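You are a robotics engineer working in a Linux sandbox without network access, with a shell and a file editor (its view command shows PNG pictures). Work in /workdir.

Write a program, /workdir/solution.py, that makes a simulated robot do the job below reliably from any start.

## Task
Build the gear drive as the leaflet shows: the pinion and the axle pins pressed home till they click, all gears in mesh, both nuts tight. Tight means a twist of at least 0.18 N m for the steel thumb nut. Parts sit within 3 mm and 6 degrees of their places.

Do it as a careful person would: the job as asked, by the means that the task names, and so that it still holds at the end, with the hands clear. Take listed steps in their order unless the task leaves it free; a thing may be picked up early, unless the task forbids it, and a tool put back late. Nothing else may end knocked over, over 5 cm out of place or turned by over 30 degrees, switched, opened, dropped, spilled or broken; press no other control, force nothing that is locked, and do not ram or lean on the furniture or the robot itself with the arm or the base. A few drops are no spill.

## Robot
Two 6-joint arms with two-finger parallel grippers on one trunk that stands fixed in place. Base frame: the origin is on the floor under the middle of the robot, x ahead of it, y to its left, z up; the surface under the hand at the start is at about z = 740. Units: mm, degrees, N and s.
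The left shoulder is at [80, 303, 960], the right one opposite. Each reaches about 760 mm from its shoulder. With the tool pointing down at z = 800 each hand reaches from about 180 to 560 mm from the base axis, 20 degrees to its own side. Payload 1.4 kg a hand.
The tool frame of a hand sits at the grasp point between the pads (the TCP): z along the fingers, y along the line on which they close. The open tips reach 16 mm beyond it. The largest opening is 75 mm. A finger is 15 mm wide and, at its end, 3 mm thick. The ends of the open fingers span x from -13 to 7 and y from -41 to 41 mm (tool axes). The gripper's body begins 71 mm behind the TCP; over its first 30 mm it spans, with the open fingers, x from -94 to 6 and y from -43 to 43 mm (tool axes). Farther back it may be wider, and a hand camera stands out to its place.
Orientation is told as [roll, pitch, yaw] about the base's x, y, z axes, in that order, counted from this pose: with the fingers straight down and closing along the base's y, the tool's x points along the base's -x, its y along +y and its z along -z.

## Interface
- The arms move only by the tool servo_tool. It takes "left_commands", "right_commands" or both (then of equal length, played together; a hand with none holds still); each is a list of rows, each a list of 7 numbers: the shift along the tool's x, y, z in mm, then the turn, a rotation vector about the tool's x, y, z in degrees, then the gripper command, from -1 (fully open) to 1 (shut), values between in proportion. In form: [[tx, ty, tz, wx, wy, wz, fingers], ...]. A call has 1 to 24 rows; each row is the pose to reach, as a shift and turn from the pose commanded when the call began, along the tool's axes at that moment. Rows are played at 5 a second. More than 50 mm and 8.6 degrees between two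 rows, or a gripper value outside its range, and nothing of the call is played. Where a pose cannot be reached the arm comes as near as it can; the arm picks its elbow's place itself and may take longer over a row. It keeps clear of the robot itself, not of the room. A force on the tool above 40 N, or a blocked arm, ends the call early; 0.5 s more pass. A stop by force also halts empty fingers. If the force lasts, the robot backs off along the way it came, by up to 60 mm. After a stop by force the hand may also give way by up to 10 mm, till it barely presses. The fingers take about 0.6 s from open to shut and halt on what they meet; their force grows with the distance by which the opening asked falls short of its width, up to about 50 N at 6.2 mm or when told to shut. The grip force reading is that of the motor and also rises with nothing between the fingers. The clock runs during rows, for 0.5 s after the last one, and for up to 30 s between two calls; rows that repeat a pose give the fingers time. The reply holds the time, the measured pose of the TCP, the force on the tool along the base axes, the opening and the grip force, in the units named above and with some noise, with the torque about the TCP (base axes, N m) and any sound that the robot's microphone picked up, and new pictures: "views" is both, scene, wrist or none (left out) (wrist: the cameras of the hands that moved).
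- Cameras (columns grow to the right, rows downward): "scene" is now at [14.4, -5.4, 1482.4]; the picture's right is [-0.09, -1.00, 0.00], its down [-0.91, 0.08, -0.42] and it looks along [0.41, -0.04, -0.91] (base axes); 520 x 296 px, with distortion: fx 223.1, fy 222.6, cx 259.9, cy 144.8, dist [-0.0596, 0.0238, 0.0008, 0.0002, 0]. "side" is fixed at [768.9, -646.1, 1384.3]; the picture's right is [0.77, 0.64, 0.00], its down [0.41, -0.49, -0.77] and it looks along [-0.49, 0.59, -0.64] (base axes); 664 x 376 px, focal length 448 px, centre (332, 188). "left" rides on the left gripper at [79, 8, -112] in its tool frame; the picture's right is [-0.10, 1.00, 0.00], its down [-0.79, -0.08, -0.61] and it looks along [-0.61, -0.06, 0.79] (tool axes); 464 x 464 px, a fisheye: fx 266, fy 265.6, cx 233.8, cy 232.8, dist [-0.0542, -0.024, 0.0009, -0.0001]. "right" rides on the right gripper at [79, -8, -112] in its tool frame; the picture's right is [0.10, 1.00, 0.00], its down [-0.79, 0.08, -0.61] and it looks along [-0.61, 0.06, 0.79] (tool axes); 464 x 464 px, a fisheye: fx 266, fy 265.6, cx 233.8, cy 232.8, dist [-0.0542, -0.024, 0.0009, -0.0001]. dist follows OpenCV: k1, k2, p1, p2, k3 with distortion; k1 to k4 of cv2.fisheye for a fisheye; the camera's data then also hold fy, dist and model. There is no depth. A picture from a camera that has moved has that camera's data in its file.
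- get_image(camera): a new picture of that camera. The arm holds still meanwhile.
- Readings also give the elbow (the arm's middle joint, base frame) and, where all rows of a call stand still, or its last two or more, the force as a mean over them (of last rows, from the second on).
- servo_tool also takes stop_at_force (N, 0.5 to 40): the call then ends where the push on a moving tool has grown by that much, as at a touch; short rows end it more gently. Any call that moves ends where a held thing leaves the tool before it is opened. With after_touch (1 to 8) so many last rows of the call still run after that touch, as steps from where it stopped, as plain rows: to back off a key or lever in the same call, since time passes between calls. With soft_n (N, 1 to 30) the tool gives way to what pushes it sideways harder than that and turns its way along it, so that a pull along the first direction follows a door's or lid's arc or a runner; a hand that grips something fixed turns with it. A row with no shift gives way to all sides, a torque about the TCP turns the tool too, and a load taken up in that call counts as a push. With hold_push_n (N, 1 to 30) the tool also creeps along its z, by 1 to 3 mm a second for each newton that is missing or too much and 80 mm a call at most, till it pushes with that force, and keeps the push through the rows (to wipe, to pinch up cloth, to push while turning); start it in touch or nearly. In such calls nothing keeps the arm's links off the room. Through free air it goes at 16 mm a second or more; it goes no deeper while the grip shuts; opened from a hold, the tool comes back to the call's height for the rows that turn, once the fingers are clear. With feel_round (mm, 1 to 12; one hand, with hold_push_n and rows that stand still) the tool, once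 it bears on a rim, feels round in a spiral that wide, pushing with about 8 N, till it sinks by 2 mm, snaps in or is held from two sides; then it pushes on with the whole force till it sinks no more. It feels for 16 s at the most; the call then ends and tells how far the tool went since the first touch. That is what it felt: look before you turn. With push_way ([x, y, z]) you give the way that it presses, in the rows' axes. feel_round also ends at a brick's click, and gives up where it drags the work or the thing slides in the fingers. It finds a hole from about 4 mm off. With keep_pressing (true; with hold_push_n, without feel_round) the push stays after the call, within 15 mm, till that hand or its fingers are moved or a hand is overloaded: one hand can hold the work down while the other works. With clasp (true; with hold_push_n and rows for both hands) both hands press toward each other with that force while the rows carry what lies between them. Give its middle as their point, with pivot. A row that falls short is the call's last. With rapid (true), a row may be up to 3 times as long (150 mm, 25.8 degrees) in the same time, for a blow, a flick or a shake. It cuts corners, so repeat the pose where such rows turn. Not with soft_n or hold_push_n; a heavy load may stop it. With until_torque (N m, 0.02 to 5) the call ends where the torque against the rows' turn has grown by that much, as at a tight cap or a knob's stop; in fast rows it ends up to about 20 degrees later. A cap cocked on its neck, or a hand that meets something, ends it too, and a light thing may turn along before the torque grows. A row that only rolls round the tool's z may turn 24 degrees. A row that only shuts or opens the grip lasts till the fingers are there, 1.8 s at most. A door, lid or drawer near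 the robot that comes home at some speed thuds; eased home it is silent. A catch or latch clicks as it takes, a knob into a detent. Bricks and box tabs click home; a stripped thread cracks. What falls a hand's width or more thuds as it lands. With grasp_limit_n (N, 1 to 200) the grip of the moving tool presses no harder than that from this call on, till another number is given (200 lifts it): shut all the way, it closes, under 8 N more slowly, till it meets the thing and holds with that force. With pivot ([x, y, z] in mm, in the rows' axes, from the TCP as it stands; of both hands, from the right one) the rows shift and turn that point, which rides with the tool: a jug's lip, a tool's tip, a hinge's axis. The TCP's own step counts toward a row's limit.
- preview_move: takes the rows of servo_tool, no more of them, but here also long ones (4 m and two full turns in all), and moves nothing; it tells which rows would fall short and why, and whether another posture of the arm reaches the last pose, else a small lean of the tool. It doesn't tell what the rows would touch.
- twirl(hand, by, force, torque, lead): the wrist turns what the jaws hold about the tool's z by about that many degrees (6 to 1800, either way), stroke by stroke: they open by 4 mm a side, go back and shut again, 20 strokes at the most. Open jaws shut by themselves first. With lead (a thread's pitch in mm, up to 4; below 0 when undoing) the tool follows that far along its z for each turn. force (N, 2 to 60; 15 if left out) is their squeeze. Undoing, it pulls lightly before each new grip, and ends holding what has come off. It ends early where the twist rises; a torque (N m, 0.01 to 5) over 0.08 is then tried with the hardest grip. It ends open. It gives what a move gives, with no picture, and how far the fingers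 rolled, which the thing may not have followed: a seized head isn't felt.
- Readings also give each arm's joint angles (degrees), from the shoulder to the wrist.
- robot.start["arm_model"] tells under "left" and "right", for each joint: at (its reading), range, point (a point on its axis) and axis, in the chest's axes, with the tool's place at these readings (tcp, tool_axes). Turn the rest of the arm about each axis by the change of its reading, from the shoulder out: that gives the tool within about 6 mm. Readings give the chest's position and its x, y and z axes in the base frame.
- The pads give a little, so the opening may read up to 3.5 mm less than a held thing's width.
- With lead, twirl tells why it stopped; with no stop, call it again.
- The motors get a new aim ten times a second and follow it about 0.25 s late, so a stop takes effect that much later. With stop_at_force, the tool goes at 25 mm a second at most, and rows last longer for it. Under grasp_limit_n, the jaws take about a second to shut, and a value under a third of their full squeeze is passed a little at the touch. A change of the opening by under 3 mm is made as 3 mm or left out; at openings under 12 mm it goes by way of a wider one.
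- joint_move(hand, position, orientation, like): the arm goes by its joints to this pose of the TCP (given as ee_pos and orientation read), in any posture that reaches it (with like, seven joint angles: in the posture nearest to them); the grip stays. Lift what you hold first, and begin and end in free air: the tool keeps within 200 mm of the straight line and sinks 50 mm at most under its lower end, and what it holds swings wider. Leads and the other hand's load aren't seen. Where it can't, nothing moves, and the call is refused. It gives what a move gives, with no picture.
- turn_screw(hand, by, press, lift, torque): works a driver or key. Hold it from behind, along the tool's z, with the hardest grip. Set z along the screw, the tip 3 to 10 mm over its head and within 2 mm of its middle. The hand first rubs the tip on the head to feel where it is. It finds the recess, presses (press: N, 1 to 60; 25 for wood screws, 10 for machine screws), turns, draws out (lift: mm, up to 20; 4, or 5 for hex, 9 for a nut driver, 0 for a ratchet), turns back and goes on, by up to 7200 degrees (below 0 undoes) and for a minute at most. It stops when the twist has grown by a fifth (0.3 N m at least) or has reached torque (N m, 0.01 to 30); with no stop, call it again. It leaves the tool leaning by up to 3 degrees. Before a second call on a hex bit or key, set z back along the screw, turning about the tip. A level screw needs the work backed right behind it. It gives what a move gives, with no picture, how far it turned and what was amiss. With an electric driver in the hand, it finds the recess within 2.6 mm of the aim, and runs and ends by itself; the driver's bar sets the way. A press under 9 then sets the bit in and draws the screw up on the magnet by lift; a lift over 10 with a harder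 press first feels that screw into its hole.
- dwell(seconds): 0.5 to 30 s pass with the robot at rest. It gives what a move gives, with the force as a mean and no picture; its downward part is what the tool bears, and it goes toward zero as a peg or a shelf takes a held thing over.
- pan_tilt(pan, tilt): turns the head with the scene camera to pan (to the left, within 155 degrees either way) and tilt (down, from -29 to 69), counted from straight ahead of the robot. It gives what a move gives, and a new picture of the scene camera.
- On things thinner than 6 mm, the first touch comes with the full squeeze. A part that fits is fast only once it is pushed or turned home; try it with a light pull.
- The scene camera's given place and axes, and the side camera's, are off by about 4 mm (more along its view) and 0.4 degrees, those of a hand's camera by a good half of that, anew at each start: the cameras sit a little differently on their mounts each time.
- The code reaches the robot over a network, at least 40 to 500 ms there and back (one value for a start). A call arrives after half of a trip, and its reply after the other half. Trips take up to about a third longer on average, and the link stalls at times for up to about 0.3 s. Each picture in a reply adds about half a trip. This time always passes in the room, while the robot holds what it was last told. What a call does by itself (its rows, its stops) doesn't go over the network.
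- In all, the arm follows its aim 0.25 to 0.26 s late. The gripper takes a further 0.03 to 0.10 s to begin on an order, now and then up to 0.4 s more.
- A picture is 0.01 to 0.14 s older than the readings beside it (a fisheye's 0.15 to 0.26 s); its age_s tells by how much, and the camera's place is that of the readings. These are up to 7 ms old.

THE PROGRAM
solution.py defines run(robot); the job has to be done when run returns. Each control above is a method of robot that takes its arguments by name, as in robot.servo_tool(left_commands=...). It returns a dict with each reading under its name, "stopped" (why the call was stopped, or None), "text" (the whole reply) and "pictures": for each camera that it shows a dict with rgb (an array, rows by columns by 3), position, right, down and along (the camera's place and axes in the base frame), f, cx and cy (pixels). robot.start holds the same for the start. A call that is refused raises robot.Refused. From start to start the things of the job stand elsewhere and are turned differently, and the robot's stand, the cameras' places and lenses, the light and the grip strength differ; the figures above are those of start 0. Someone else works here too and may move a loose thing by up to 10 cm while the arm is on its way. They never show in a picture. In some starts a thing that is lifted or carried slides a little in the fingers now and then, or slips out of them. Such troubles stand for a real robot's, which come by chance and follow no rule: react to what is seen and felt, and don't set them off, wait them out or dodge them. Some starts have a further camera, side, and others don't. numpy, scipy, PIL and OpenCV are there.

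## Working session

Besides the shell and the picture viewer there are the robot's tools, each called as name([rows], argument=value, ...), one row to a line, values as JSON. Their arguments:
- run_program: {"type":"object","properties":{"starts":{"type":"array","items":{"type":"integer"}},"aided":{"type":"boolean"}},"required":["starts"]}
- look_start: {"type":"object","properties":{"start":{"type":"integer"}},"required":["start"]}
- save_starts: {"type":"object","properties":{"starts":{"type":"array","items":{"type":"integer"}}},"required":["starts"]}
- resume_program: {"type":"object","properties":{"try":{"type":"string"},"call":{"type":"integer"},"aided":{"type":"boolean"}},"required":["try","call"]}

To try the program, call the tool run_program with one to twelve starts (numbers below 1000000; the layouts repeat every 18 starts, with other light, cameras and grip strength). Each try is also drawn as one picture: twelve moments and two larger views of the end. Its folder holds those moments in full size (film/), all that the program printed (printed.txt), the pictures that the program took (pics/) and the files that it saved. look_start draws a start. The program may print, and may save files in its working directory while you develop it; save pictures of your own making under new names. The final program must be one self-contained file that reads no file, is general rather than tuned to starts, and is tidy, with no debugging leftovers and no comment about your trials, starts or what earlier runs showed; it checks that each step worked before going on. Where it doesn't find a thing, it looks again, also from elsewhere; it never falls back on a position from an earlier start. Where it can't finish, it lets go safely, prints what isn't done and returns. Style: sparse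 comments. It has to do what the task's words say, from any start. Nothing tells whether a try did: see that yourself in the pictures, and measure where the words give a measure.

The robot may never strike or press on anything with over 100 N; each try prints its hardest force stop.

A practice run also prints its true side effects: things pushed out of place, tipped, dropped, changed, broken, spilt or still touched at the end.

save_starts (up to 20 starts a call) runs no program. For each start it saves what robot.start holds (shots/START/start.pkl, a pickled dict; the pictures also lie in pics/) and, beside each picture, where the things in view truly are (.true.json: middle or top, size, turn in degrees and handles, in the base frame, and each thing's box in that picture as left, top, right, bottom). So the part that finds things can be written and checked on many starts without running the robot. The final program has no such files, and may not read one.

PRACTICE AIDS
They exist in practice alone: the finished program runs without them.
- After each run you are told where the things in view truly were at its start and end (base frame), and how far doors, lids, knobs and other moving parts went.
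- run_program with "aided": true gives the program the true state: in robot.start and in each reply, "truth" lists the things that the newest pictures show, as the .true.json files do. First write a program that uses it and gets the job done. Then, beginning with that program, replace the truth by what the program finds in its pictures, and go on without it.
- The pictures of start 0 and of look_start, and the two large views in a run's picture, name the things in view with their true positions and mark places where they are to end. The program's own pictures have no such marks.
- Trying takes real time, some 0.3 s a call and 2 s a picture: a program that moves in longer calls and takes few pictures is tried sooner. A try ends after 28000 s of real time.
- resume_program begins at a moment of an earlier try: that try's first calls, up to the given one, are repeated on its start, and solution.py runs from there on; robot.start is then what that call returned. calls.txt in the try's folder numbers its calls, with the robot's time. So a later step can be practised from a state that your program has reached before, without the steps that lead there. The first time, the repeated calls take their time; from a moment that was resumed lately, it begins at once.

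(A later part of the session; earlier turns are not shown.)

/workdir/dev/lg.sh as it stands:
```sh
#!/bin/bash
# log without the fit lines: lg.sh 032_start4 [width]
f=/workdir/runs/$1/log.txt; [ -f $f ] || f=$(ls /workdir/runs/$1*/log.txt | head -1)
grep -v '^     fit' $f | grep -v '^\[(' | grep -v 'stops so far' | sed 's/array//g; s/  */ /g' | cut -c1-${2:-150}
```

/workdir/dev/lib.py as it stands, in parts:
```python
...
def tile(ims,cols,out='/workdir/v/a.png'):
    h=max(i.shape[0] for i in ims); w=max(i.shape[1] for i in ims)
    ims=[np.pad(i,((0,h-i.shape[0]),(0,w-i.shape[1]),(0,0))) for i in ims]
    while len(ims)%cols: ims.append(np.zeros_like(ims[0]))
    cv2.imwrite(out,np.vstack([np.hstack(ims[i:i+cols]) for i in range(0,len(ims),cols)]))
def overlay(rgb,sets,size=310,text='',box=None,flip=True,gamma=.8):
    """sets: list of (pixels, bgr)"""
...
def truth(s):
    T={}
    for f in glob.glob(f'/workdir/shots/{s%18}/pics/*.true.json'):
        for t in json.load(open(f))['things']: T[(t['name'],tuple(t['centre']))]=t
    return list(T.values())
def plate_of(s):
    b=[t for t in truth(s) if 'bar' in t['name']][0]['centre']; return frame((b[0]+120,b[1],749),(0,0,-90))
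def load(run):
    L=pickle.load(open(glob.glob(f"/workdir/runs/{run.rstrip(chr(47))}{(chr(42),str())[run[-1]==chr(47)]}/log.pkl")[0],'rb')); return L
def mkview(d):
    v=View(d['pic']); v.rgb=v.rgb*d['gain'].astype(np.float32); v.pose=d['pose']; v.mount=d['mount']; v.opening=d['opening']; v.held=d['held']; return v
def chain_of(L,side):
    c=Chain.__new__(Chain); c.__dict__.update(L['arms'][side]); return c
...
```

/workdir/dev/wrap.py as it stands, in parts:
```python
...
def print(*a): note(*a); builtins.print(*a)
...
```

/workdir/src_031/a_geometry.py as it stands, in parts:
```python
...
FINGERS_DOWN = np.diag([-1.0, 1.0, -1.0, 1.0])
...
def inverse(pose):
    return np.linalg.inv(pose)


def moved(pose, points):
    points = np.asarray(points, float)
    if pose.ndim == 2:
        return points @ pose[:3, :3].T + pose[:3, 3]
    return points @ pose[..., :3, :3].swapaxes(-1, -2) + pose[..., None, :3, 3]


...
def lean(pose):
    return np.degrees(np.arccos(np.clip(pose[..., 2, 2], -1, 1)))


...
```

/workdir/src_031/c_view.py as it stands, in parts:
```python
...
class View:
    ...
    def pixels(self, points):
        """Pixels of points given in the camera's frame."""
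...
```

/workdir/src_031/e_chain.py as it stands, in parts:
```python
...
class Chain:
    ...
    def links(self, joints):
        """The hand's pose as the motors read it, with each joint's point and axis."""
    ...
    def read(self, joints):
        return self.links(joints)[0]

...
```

run_program(starts=[4,2,9,15,13])

```text
start 4: the program ran to its end; ended at 2025 s after 570 calls; force stops 0; side effects: none; picture: runs/033_start4/film.png
truly, at the start (base frame, mm): red gear motor middle [386.0, -363.0, 767.0], turned 148.0 degrees; yellow spacer middle [241.0, 368.0, 755.0], turned 148.0 degrees; yellow gear middle [404.0, 396.0, 765.0], turned -153.0 degrees; orange spacer middle [271.0, -3.0, 759.0], turned 116.0 degrees; orange gear middle [425.0, 224.0, 761.0], turned 141.0 degrees; blue spacer middle [470.0, 314.0, 763.0], turned -160.0 degrees; blue gear middle [514.0, 109.0, 757.0], turned -142.0 degrees; black sleeve middle [301.0, 437.0, 779.0], turned -46.0 degrees; black sleeve middle [412.0, 139.0, 779.0], turned -140.0 degrees; bridge bar middle [220.0, 40.0, 764.0], turned -90.0 degrees; white pinion middle [418.0, 34.0, 758.0], turned -58.0 degrees; axle pin middle [340.0, -160.0, 783.0], turned -90.0 degrees; axle pin middle [340.0, -210.0, 783.0], turned -90.0 degrees; axle pin middle [340.0, -260.0, 783.0], turned -90.0 degrees; steel thumb nut middle [185.0, -144.0, 755.0], turned -29.0 degrees; steel thumb nut middle [539.0, -192.0, 755.0], turned -101.0 degrees
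truly, at the end (base frame, mm): red gear motor middle [386.0, -363.0, 767.0], turned 148.0 degrees; yellow spacer middle [302.0, 391.0, 755.0], turned -8.0 degrees; yellow gear middle [294.0, 315.0, 765.0], turned 141.0 degrees; orange spacer middle [271.0, -3.0, 759.0], turned 116.0 degrees; orange gear middle [425.0, 224.0, 761.0], turned 141.0 degrees; blue spacer middle [470.0, 314.0, 763.0], turned -160.0 degrees; blue gear middle [407.0, -170.0, 757.0], turned 144.0 degrees; black sleeve middle [301.0, 437.0, 779.0], turned -46.0 degrees; black sleeve middle [412.0, 139.0, 779.0], turned -140.0 degrees; bridge bar middle [220.0, 40.0, 764.0], turned -90.0 degrees; white pinion middle [418.0, 34.0, 758.0], turned -58.0 degrees; axle pin middle [340.0, -160.0, 783.0], turned -90.0 degrees; axle pin middle [340.0, -210.0, 783.0], turned -90.0 degrees; axle pin middle [340.0, -260.0, 783.0], turned -90.0 degrees; steel thumb nut middle [185.0, -144.0, 755.0], turned -29.0 degrees; steel thumb nut middle [238.0, -210.0, 755.0], turned 104.0 degrees

start 2: the program crashed; ended at 1359 s after 344 calls; force stops 0; side effects: none; picture: runs/033_start2/film.png
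truly, at the start (base frame, mm): red gear motor middle [340.0, -252.0, 767.0], turned -57.0 degrees; yellow spacer middle [379.0, 417.0, 755.0], turned 106.0 degrees; yellow gear middle [529.0, 362.0, 765.0], turned 76.0 degrees; orange spacer middle [476.0, 273.0, 759.0], turned 70.0 degrees; orange gear middle [586.0, 133.0, 761.0], turned 142.0 degrees; blue spacer middle [353.0, 19.0, 763.0], turned -65.0 degrees; blue gear middle [562.0, -37.0, 757.0], turned -49.0 degrees; black sleeve middle [357.0, 190.0, 779.0], turned -127.0 degrees; black sleeve middle [414.0, 405.0, 779.0], turned -92.0 degrees; bridge bar middle [320.0, 40.0, 764.0], turned -90.0 degrees; white pinion middle [437.0, -342.0, 758.0], turned -105.0 degrees; axle pin middle [440.0, -160.0, 783.0], turned -90.0 degrees; axle pin middle [440.0, -210.0, 783.0], turned -90.0 degrees; axle pin middle [440.0, -260.0, 783.0], turned -90.0 degrees; steel thumb nut middle [499.0, -374.0, 755.0], turned -29.0 degrees; steel thumb nut middle [339.0, -121.0, 755.0], turned -62.0 degrees
truly, at the end (base frame, mm): red gear motor middle [340.0, -252.0, 767.0], turned -57.0 degrees; yellow spacer middle [379.0, 417.0, 755.0], turned 106.0 degrees; yellow gear middle [529.0, 362.0, 765.0], turned 76.0 degrees; orange spacer middle [476.0, 273.0, 759.0], turned 70.0 degrees; orange gear middle [586.0, 133.0, 761.0], turned 142.0 degrees; blue spacer middle [353.0, 19.0, 763.0], turned -65.0 degrees; blue gear middle [394.0, 339.0, 757.0], turned 120.0 degrees; black sleeve middle [357.0, 190.0, 779.0], turned -127.0 degrees; black sleeve middle [414.0, 405.0, 779.0], turned -92.0 degrees; bridge bar middle [320.0, 40.0, 764.0], turned -90.0 degrees; white pinion middle [437.0, -342.0, 758.0], turned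 -105.0 degrees; axle pin middle [440.0, -160.0, 783.0], turned -90.0 degrees; axle pin middle [440.0, -210.0, 783.0], turned -90.0 degrees; axle pin middle [440.0, -260.0, 783.0], turned -90.0 degrees; steel thumb nut middle [508.0, -303.0, 762.0], turned -44.0 degrees; steel thumb nut middle [339.0, -121.0, 755.0], turned -62.0 degrees
Traceback (most recent call last):
  File "solution.py", line 2257, in run
    try: spoil(b, shape)
         ~~~~~^^^^^^^^^^
  File "solution.py", line 2242, in spoil
    grasp = min((b.plan(t) for t in b.loose(shape)), key=lambda g: g.cost); TILTS = keep
ValueError: min() iterable argument is empty

start 9: the program ran to its end; ended at 1910 s after 534 calls; force stops 0; side effects: none; picture: runs/033_start9/film.png
truly, at the start (base frame, mm): red gear motor middle [271.0, -174.0, 767.0], turned -21.0 degrees; yellow spacer middle [523.0, 192.0, 755.0], turned 40.0 degrees; yellow gear middle [522.0, 107.0, 765.0], turned 69.0 degrees; orange spacer middle [312.0, 51.0, 759.0], turned -32.0 degrees; orange gear middle [361.0, 253.0, 761.0], turned -101.0 degrees; blue spacer middle [352.0, 391.0, 763.0], turned -141.0 degrees; blue gear middle [420.0, 392.0, 757.0], turned -125.0 degrees; black sleeve middle [506.0, 302.0, 779.0], turned 95.0 degrees; black sleeve middle [418.0, 291.0, 779.0], turned -66.0 degrees; bridge bar middle [270.0, 40.0, 764.0], turned -90.0 degrees; white pinion middle [528.0, -284.0, 758.0], turned -111.0 degrees; axle pin middle [390.0, -160.0, 783.0], turned -90.0 degrees; axle pin middle [390.0, -210.0, 783.0], turned -90.0 degrees; axle pin middle [390.0, -260.0, 783.0], turned -90.0 degrees; steel thumb nut middle [334.0, -258.0, 755.0], turned -60.0 degrees; steel thumb nut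 middle [475.0, -13.0, 755.0], turned -151.0 degrees
truly, at the end (base frame, mm): red gear motor middle [271.0, -174.0, 767.0], turned -21.0 degrees; yellow spacer middle [523.0, 192.0, 755.0], turned 40.0 degrees; yellow gear middle [492.0, -188.0, 765.0], turned -76.0 degrees; orange spacer middle [312.0, 51.0, 759.0], turned -32.0 degrees; orange gear middle [361.0, 253.0, 761.0], turned -101.0 degrees; blue spacer middle [352.0, 391.0, 763.0], turned -141.0 degrees; blue gear middle [290.0, 390.0, 757.0], turned -53.0 degrees; black sleeve middle [506.0, 302.0, 779.0], turned 95.0 degrees; black sleeve middle [418.0, 291.0, 779.0], turned -66.0 degrees; bridge bar middle [270.0, 40.0, 764.0], turned -90.0 degrees; white pinion middle [528.0, -284.0, 758.0], turned -111.0 degrees; axle pin middle [390.0, -160.0, 783.0], turned -90.0 degrees; axle pin middle [390.0, -210.0, 783.0], turned -90.0 degrees; axle pin middle [390.0, -260.0, 783.0], turned -90.0 degrees; steel thumb nut middle [328.0, -305.0, 755.0], turned -102.0 degrees; steel thumb nut middle [475.0, -13.0, 755.0], turned -151.0 degrees

start 15: the program ran to its end; ended at 1344 s after 362 calls; force stops 0; side effects: none; picture: runs/033_start15/film.png
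truly, at the start (base frame, mm): red gear motor middle [543.0, -270.0, 767.0], turned 80.0 degrees; yellow spacer middle [224.0, 173.0, 755.0], turned -6.0 degrees; yellow gear middle [517.0, 322.0, 765.0], turned 37.0 degrees; orange spacer middle [367.0, 231.0, 759.0], turned -14.0 degrees; orange gear middle [564.0, -14.0, 761.0], turned 154.0 degrees; blue spacer middle [254.0, 312.0, 763.0], turned 123.0 degrees; blue gear middle [533.0, 79.0, 757.0], turned 131.0 degrees; black sleeve middle [473.0, -63.0, 779.0], turned -162.0 degrees; black sleeve middle [399.0, 212.0, 779.0], turned 172.0 degrees; bridge bar middle [270.0, -10.0, 764.0], turned -90.0 degrees; white pinion middle [321.0, -177.0, 758.0], turned -168.0 degrees; axle pin middle [390.0, -210.0, 783.0], turned -90.0 degrees; axle pin middle [390.0, -260.0, 783.0], turned -90.0 degrees; axle pin middle [390.0, -310.0, 783.0], turned -90.0 degrees; steel thumb nut middle [318.0, 49.0, 755.0], turned -89.0 degrees; steel thumb nut middle [283.0, -368.0, 755.0], turned 143.0 degrees
truly, at the end (base frame, mm):

start 13: the program crashed; ended at 658 s after 191 calls; force stops 0; side effects: none; picture: runs/033_start13/film.png
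truly, at the start (base frame, mm): red gear motor middle [331.0, -219.0, 767.0], turned 92.0 degrees; yellow spacer middle [359.0, 243.0, 755.0], turned -51.0 degrees; yellow gear middle [556.0, 115.0, 765.0], turned 10.0 degrees; orange spacer middle [330.0, 212.0, 759.0], turned 103.0 degrees; orange gear middle [567.0, 320.0, 761.0], turned 156.0 degrees; blue spacer middle [369.0, 9.0, 763.0], turned 72.0 degrees; blue gear middle [542.0, -28.0, 757.0], turned 28.0 degrees; black sleeve middle [622.0, 221.0, 779.0], turned -14.0 degrees; black sleeve middle [514.0, 210.0, 779.0], turned -15.0 degrees; bridge bar middle [320.0, -10.0, 764.0], turned -90.0 degrees; white pinion middle [359.0, -302.0, 758.0], turned -31.0 degrees; axle pin middle [440.0, -210.0, 783.0], turned -90.0 degrees; axle pin middle [440.0, -260.0, 783.0], turned -90.0 degrees; axle pin middle [440.0, -310.0, 783.0], turned -90.0 degrees; steel thumb nut middle [635.0, -253.0, 755.0], turned -92.0 degrees; steel thumb nut middle [569.0, -100.0, 755.0], turned 20.0 degrees
truly, at the end (base frame, mm): red gear motor middle [331.0, -219.0, 767.0], turned 92.0 degrees; yellow spacer middle [359.0, 243.0, 755.0], turned -51.0 degrees; yellow gear middle [556.0, 115.0, 765.0], turned 10.0 degrees; orange spacer middle [330.0, 212.0, 759.0], turned 103.0 degrees; orange gear middle [567.0, 320.0, 761.0], turned 156.0 degrees; blue spacer middle [369.0, 9.0, 763.0], turned 72.0 degrees; blue gear middle [302.0, -393.0, 757.0], turned -134.0 degrees; black sleeve middle [622.0, 221.0, 779.0], turned -14.0 degrees; black sleeve middle [514.0, 210.0, 779.0], turned -15.0 degrees; bridge bar middle [320.0, -10.0, 764.0], turned -90.0 degrees; white pinion middle [359.0, -302.0, 758.0], turned -31.0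 degrees; axle pin middle [440.0, -210.0, 783.0], turned -90.0 degrees; axle pin middle [440.0, -260.0, 783.0], turned -90.0 degrees; axle pin middle [440.0, -310.0, 783.0], turned -90.0 degrees; steel thumb nut middle [635.0, -253.0, 755.0], turned -92.0 degrees; steel thumb nut middle [555.0, -98.0, 755.0], turned 21.0 degrees
alue encountered in scalar divide
  ret = ret.dtype.type(ret / rcount)
Traceback (most recent call last):
  File "solution.py", line 2257, in run
    try: spoil(b, shape)
         ~~~~~^^^^^^^^^^
  File "solution.py", line 2246, in spoil
    b.pick(grasp); arm = grasp.arm; arm.glide(b.above(arm, arm.pose, 22), 4); held = arm.held
    ~~~~~~^^^^^^^
  File "solution.py", line 1718, in pick
    self.update([self.look(arm)], 200 if near else 280)
    ~~~~~~~~~~~^^^^^^^^^^^^^^^^^^^^^^^^^^^^^^^^^^^^^^^^
  File "solution.py", line 1385, in update
    share = self.confirm(views, thing)
  File "solution.py", line 1366, in confirm
    pose, found = max((self.sight(view, thing, ON_MAT, anew) for anew in {fresh, fresh or thing.shape.keyed}),
                  ~~~^^^^^^^^^^^^^^^^^^^^^^^^^^^^^^^^^^^^^^^^^^^^^^^^^^^^^^^^^^^^^^^^^^^^^^^^^^^^^^^^^^^^^^^^^
  File "solution.py", line 1366, in <genexpr>
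    pose, found = max((self.sight(view, thing, ON_MAT, anew) for anew in {fresh, fresh or thing.shape.keyed}),
                       ~~~~~~~~~~^^^^^^^^^^^^^^^^^^^^^^^^^^^
  File "solution.py", line 1355, in sight
    pose, found = measure(view, thing.shape,
                  ~~~~~~~^^^^^^^^^^^^^^^^^^^
  File "solution.py", line 1144, in measure
    tries = [refine(fit(view, lambda eye, coarse: model(eye, True), place, cov).values, 2.5)]
                    ~~~^^^^^^^^^^^^^^^^^^^^^^^^^^^^^^^^^^^^^^^^^^^^^^^^^^^^^^^^
  File "solution.py", line 2216, in fit
    f = _fit(view, model, place, cov, *a, **kw); M = place(f.values); who = sys._getframe(1)
  File "solution.py", line 394, in fit
    for reach in [*np.geomspace(reach, 2, 2 + int(2.2 * np.log(reach / 2))), 2]:
                                              ~~~^^^^^^^^^^^^^^^^^^^^^^^^^
ValueError: cannot convert float NaN to integer
```

```bash
cd /workdir; for s in 4 2 9 15 13; do echo "== $s"; dev/lg.sh 033_start$s 110 | grep -v ' grip '; done
```

```text
== 4
 [49] set down 96.13 [245. -66. 14.81] 49.0
SPOILT thumb nut 56
 [72] blob 0.52 [249.82 -65.48 13.34]
 [79] stray 0.43 (([251.54, -67.05, 16.36]), ([-0.99, 0.13, 0.04]))
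 [79] blob 0.35 [ 13.89 239.67 23.73]
 [86] stray 0.43 (([251.54, -67.05, 16.36]), ([-0.99, 0.13, 0.04]))
 [86] blob 0.21 [-104.86 -4.93 75.85]
 [86] rescue 62.91 left 180.0 -40.0 87.66
 [95] stopped in row 5 (left hand): the held thing left the tool; the commanded pose is now the measured one
TROUBLE the left arm was stopped: stopped in row 5 (left hand): the held thing left the tool; the commanded po
 [116] blob 0.5 [ 237.64 -112.41 13.33]
 [123] stray 0.47 (([ 223.29, -109.12, 17.83]), ([ 0.96, -0.24, -0.16]))
 [123] blob 0.44 [-147.98 229.19 39.72]
 [131] stray 0.47 (([ 223.29, -109.12, 17.83]), ([ 0.96, -0.24, -0.16]))
 [131] blob 0.35 [ 13.73 244.06 13.26]
 [138] stray 0.47 (([ 223.29, -109.12, 17.83]), ([ 0.96, -0.24, -0.16]))
 [138] rescue 215.11 right 165.0 -72.0 98.92
 [151] set down 38.15 [245. -99. 4.77] 34.0
UPRIGHT thumb nut True 158
 [170] set down 96.07 [-315. 0. 27.83] 49.0
SPOILT yellow gear 177
 [191] blob 0.82 [-279.7 -48.71 31.95]
 [200] stray 0.7 (([-277.71, -48.66, 19.89]), ([-0.52, -0.51, 0.69]))
 [200] rescue 11.1 left 180.0 -32.0 46.54
 [210] set down 0.0 [-280. -33. 6.31] 31.98
UPRIGHT yellow gear True 218
 [228] set down 95.59 [-350. 0. 12.] 49.0
SPOILT yellow spacer 235
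 [250] blob 0.76 [-342.88 0.44 10.9 ]
 [259] stray 0.72 (([-348.34, 3.25, 1.63]), ([-0.09, -0.07, 0.99]))
 [259] blob 0.23 [-288.87 -31.38 22.35]
 [259] rescue 3.87 left 180.0 -8.0 6.49
 [269] set down 0.0 [-350. -33. 0.93] 8.33
 [288] blob 0.75 [-355.69 -33.76 8.71]
 [297] stray 0.59 (([-355.59, -34.35, 10.12]), ([ 0.94, 0.18, -0.29]))
 [297] blob 0.25 [-285.34 -35.16 11.56]
 [297] rescue 142.61 left 180.0 -56.0 106.77
 [309] set down 22.21 [-350. -33. 2.63] 34.0
UPRIGHT yellow spacer True 315
 [327] set down 96.04 [ 70. 132. 27.32] 49.0
SPOILT blue gear 334
 [353] blob 0.83 [ 14.47 149.55 8.95]
 [360] stray 0.83 (([ 14.54, 148.23, 16.12]), ([-0. , -0.01, -1. ]))
 [360] rescue 412.43 right 45.0 -128.0 179.57
 [372] set down 94.19 [210. 99. 26.78] 34.0
 [395] blob 0.86 [186.74 78.51 8.69]
 [401] stray 0.84 (([186.31, 77.98, 16.06]), ([-0., -0., -1.]))
 [401] rescue 404.05 right 150.0 140.0 179.78
 [412] set down 90.97 [210. 99. 27.35] 49.0
 [435] blob 0.88 [193.65 140.32 16.74]
 [442] stray 0.73 (([193.82, 142.58, 8.17]), ([-0.03, -0. , 1. ]))
 [442] rescue 4.48 right 345.0 0.0 1.76
 [452] set down 0.0 [210. 66. 1.89] 0.19
 [473] blob 0.87 [210.32 66.02 16.47]
 [477] stray 0.83 (([210.07, 66.17, 8.96]), ([-0. , 0.06, 1. ]))
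 [477] rescue 2.75 right 180.0 4.0 3.34
 [486] set down 0.0 [210. 66. 3.36] 3.91
 [507] blob 0.87 [210.52 67.14 16.54]
 [512] stray 0.86 (([210.54, 67.25, 16.48]), ([ 0. , -0.03, -1. ]))
 [512] rescue 412.87 right 225.0 144.0 178.21
 [521] set down 95.03 [210. 99. 26.75] 49.0
 [544] blob 0.83 [210.28 132.87 17.11]
 [549] stray 0.84 (([209.74, 132.13, 8.81]), ([-0. , 0.04, 1. ]))
 [549] rescue 3.3 right 180.0 4.0 2.28
 [563] set down 0.0 [210. 66. 2.49] 3.94
== 2
 [50] set down 96.03 [350. 66. 14.34] 49.0
SPOILT thumb nut 57
 [73] blob 0.54 [347.61 60.71 17.82]
 [79] stray 0.39 (([339.35, 71.89, 19.35]), ([ 0.65, -0.62, -0.44]))
 [79] blob 0.35 [279.04 224.58 18.34]
UPRIGHT thumb nut True 82
 [95] set down 95.73 [ 70. 132. 27.71] 49.0
SPOILT blue gear 102
 [122] blob 0.86 [112.4 119.32 9.14]
 [127] stray 0.74 (([113.66, 121.36, 8.25]), ([-0. , -0.01, 1. ]))
 [127] rescue 18.37 right 75.0 28.0 0.69
 [139] set down 0.0 [210. -66. 5.18] 27.93
 [160] blob 0.87 [210.19 -64.47 8.99]
 [166] stray 0.85 (([210.56, -64.51, 16.52]), ([ 0.02, -0.03, -1. ]))
 [166] rescue 416.5 left 225.0 -128.0 178.06
 [179] set down 94.07 [-280. -33. 26.71] 34.0
 [200] blob 0.87 [-309.43 -42.71 16.43]
 [208] stray 0.84 (([-309.17, -43.18, 16.52]), ([ 0. , -0.03, -1. ]))
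 [208] rescue 413.07 left 330.0 -128.0 178.06
 [217] set down 94.52 [-280. -33. 27.64] 34.0
 [238] blob 0.86 [-300.81 -46.67 10.33]
 [247] stray 0.84 (([-300.29, -46.44, 16.35]), ([-0.01, -0.02, -1. ]))
 [247] rescue 413.43 left 180.0 -128.0 178.71
 [256] set down 94.31 [-280. -33. 27.62] 34.0
 [278] blob 0.86 [-315.79 -44.81 11.77]
 [286] stray 0.83 (([-315.75, -43.94, 8.99]), ([-0.01, 0.03, 1. ]))
 [286] rescue 6.31 left 240.0 0.0 1.54
 [301] set down 0.0 [-280. -33. 4.89] 0.36
 [320] blob 0.87 [-280.37 -32.9 16.15]
 [327] stray 0.85 (([-279.93, -33.39, 16.04]), ([ 0., 0., -1.]))
 [327] rescue 412.97 left 300.0 -128.0 179.86
 [337] set down 93.83 [-280. -33. 27.59] 34.0
== 9
 [50] set down 95.81 [350. -66. 14.75] 49.0
SPOILT thumb nut 57
 [74] blob 0.52 [355.41 -66.9 15.56]
 [81] stray 0.39 (([345.11, -58.52, 18.81]), ([ 0.78, -0.49, -0.38]))
 [81] blob 0.45 [-152.75 208.97 47.67]
 [90] stray 0.39 (([345.11, -58.52, 18.81]), ([ 0.78, -0.49, -0.38]))
 [90] blob 0.42 [-227.61 239.25 5.07]
 [97] stray 0.39 (([345.11, -58.52, 18.81]), ([ 0.78, -0.49, -0.38]))
 [97] rescue 126.7 right 0.0 72.0 112.29
 [110] set down 23.22 [350. -66. 3.15] 49.0
UPRIGHT thumb nut True 115
 [128] set down 95.71 [-350. 66. 27.66] 49.0
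SPOILT blue gear 135
 [149] blob 0.86 [-379.35 17.63 19.59]
 [156] stray 0.84 (([-379.62, 18.16, 16.52]), ([ 0.02, -0.02, -1. ]))
 [156] rescue 413.02 left 30.0 -128.0 178.06
 [165] stopped in row 7 (left hand): the held thing left the tool; the commanded pose is now the measured one
TROUBLE the left arm was stopped: stopped in row 7 (left hand): the held thing left the tool; the commanded po
 [183] blob 0.86 [-378.93 17.56 17.53]
 [190] stray 0.82 (([-379.06, 18.1 , 9.21]), ([-0., -0., 1.]))
 [190] rescue 2.81 left 330.0 0.0 0.24
 [199] set down 0.0 [-350. -99. 3.71] 0.33
 [219] blob 0.86 [-349.76 -99.3 16.1 ]
 [228] stray 0.83 (([-349.46, -99.43, 9.61]), ([0.02, 0.02, 1. ]))
 [228] rescue 5.43 left 30.0 0.0 1.72
 [236] set down 0.0 [-350. -99. 3.25] 0.14
 [255] blob 0.87 [-350.9 -97.97 9. ]
 [263] stray 0.83 (([-351.08, -98.36, 10.47]), ([0.03, 0.01, 1. ]))
 [263] rescue 6.3 left 60.0 0.0 1.54
TROUBLE the fingers did not close on the blue gear
 [289] blob 0.84 [-314.67 -171.31 17.96]
 [296] stray 0.85 (([-314.4 , -170.45, 9.31]), ([-0.03, -0.03, 1. ]))
 [296] rescue 8.71 left 210.0 -8.0 2.49
 [305] set down 0.0 [-350. -99. 4.5] 7.88
 [324] blob 0.87 [-350.94 -99.54 17.34]
 [332] stray 0.83 (([-350.22, -99.71, 9.97]), ([-0., -0., 1.]))
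 [332] rescue 2.49 left 225.0 0.0 0.04
 [340] set down 0.0 [-350. -99. 2.4] 0.12
NOT SPOILT orange gear something is in the way of the orange gear
 [361] set down 95.89 [-35. 132. 27.85] 49.0
SPOILT yellow gear 368
 [382] blob 0.79 [-61.83 112.2 26.54]
 [390] stray 0.6 (([-66.51, 115.43, 15.85]), ([ 0.01, -0.58, 0.82]))
 [390] rescue 8.3 left 180.0 -24.0 35.35
 [397] stopped in row 4 (left hand): the held thing left the tool; the commanded pose is now the measured one
TROUBLE the left arm was stopped: stopped in row 4 (left hand): the held thing left the tool; the commanded po
 [415] blob 0.84 [-82.98 93.01 26.05]
 [425] stray 0.76 (([-87.28, 94.71, 20.73]), ([ 0.73, -0.2 , 0.65]))
 [425] rescue 15.66 left 0.0 48.0 49.15
 [439] set down 0.0 [-70. 132. 3.94] 48.9
 [461] blob 0.85 [-64.54 147.6 33.21]
 [468] stray 0.84 (([-64.66, 148.62, 32.17]), ([ 0.01, -0.02, -1. ]))
 [468] blob 0.85 [-64.23 148.31 32.14]
 [473] stray 0.84 (([-64.66, 148.62, 32.17]), ([ 0.01, -0.02, -1. ]))
 [473] rescue 384.44 left 105.0 136.0 178.53
TROUBLE the fingers did not close on the yellow gear
 [505] blob 0.74 [-40.51 145.86 26.36]
 [512] stray 0.79 (([-40.08, 146.96, 25.79]), ([-0.26, -0.72, -0.64]))
 [512] rescue 272.28 right 165.0 -88.0 129.81
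 [525] set down 54.08 [210. 99. 21.44] 34.0
UPRIGHT yellow gear True 532
== 15
 [56] set down 96.23 [315. -66. 14.83] 49.0
SPOILT thumb nut 63
 [78] blob 0.59 [322.32 -64.08 16.17]
UPRIGHT thumb nut True 83
 [98] set down 95.74 [-105. 132. 27.64] 49.0
SPOILT blue gear 105
 [118] blob 0.76 [-110.03 109.46 8.4 ]
 [126] stray 0.79 (([-110.49, 106.01, 7.33]), ([-0.03, -0.03, 1. ]))
 [126] rescue 6.99 left 0.0 4.0 2.19
 [138] set down 0.0 [-210. 66. 3.44] 4.21
 [156] blob 0.82 [-211.9 77.04 5.7 ]
 [164] stray 0.79 (([-211.5 , 69.21, 9.78]), ([-0. , -0.02, 1. ]))
 [164] rescue 3.03 left 0.0 0.0 1.21
 [173] set down 0.0 [-315. -66. 3.33] 0.16
 [191] blob 0.82 [-314.6 -62.98 7.91]
 [201] stray 0.84 (([-313.9 , -64.12, 9.94]), ([ 0. , -0.01, 1. ]))
 [201] rescue 2.58 left 0.0 0.0 0.34
 [210] set down 0.0 [-315. -66. 2.16] 0.25
 [228] blob 0.81 [-314.78 -62.98 9.2 ]
 [236] stray 0.85 (([-314.52, -64.47, 17.51]), ([ 0.01, -0.02, -1. ]))
 [236] rescue 400.6 left 180.0 144.0 178.64
 [246] set down 94.83 [-350. -33. 27.66] 49.0
UPRIGHT blue gear True 253
 [262] set down 95.76 [-315. 33. 12.31] 49.0
SPOILT blue spacer 269
 [282] blob 0.58 [-317.42 34.42 7.37]
 [290] stray 0.76 (([-318.13, 31.24, 8.26]), ([ 0.49, 0.87, -0.01]))
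 [290] rescue 96.67 left 0.0 64.0 90.52
 [300] set down 15.06 [-315. 33. 1.81] 49.0
UPRIGHT blue spacer True 305
 [316] set down 95.93 [-245. 99. 27.33] 49.0
SPOILT yellow gear 323
 [336] blob 0.72 [-232.91 88.88 29.07]
 [344] stray 0.71 (([-233.99, 87.35, 25.89]), ([ 0.17, -0.75, -0.64]))
 [344] rescue 204.05 left 180.0 -76.0 130.1
 [353] set down 42.17 [-350. -132. 18.39] 34.0
UPRIGHT yellow gear True 360
== 13
NOT SPOILT thumb nut the fingers do not get down round the thumb nut
 [68] set down 99.18 [ 315. -165. 27.77] 34.0
SPOILT blue gear 75
 [90] blob 0.86 [ 362.65 -171.9 9.72]
 [97] stray 0.81 (([ 361.64, -172.3 , 16.09]), ([-0.01, -0. , -1. ]))
 [97] rescue 403.81 right 180.0 140.0 179.68
 [108] set down 90.98 [350. 66. 27.35] 49.0
 [130] blob 0.86 [322.08 93.86 11.59]
 [137] stray 0.83 (([321.41, 94.3 , 8.93]), ([-0.01, 0.01, 1. ]))
 [137] rescue 7.28 right 0.0 8.0 0.6
TROUBLE the fingers do not get down round the blue gear
 [164] blob 0.86 [292.05 48.67 16.32]
 [170] stray 0.85 (([291.75, 48.78, 16.02]), ([-0., -0., -1.]))
 [170] rescue 418.61 right 270.0 -128.0 179.92
 [179] set down 93.87 [ 350. -132. 27.59] 34.0
UPRIGHT blue gear True 186
```

```bash
cd /workdir; cat > dev/t28.py <<'EOF'
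exec(open('/workdir/dev/lib.py').read())
ims=[]
for run,c in (('033_start2/',82),('033_start15/',83)):
    L=load(run); F=[f for f in L['fits'] if f['who']=='refine' and f['n']>=0 and L['views'][f['n']]['call']==c]
    for f in sorted(F,key=lambda f:-f['hits'].mean())[:3]:
        d=L['views'][f['n']]; v=mkview(d); print(run,(d['pose']@f['M'])[:3,3],f['hits'].sum(),len(f['hits'])); ims.append(overlay(v.rgb,[(f['px'][f['hits']],(0,255,0)),(f['px'][~f['hits']],(0,0,255))],size=200,text=f'fit {f["hits"].mean():.2f}',flip=False))
    while len(ims)%3: ims.append(np.zeros_like(ims[0]))
for run,c0,c1,q in (('033_start4/',353,360,(14.5,148,10)),('033_start4/',191,200,(-284,-55,18)),('033_start9/',382,390,(-66,112,18))):
    L=load(run)
    for d in [d for d in L['views'] if c0<d['call']<=c1][:4]:
        v=mkview(d); ims.append(overlay(v.rgb,[],size=200,box=(*v.pixels(moved(inverse(v.pose),q)),55),text=f'{run[9:-1]} {d["call"]}',flip=False))
tile(ims,6)
L=load('032_start13/'); c=chain_of(L,'left'); n,name,kw,r=L['calls'][141]; q=np.array(r['left_joint angles'])[c.turning]; h,P,A=c.links(q); print(q,h[:3,3],P,lean(h@FINGERS_DOWN))
print(max(abs(moved(inverse(plate_of(s)),t['centre'])[1]) for s in range(18) for t in truth(s)), max(abs(moved(inverse(plate_of(s)),t['centre'])[0]) for s in range(18) for t in truth(s)))
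EOF
python3 dev/t28.py
```

```text
033_start2/ [343.92  64.46  -0.07] 74 103
033_start2/ [277.7  239.82   0.03] 52 103
033_start2/ [253.11 240.85   0.02] 36 103
033_start15/ [311.74 -67.36  -0.09] 74 103
033_start15/ [307.86 -67.75   0.12] 92 165
033_start15/ [307.87 -67.74   0.12] 91 165
[-50.7  54.2 122.7  64.9   9.9  26.8] [325.93 360.78 868.38] [[  60.    299.9   919.1 ]
 [  72.71  315.39  960.  ]
 [ 208.35  481.04 1114.46]
 [ 254.62  537.61  873.07]
 [ 225.15  501.66  803.23]
 [ 236.78  461.08  835.17]] 85.3417462297908
204.0 415.0
```

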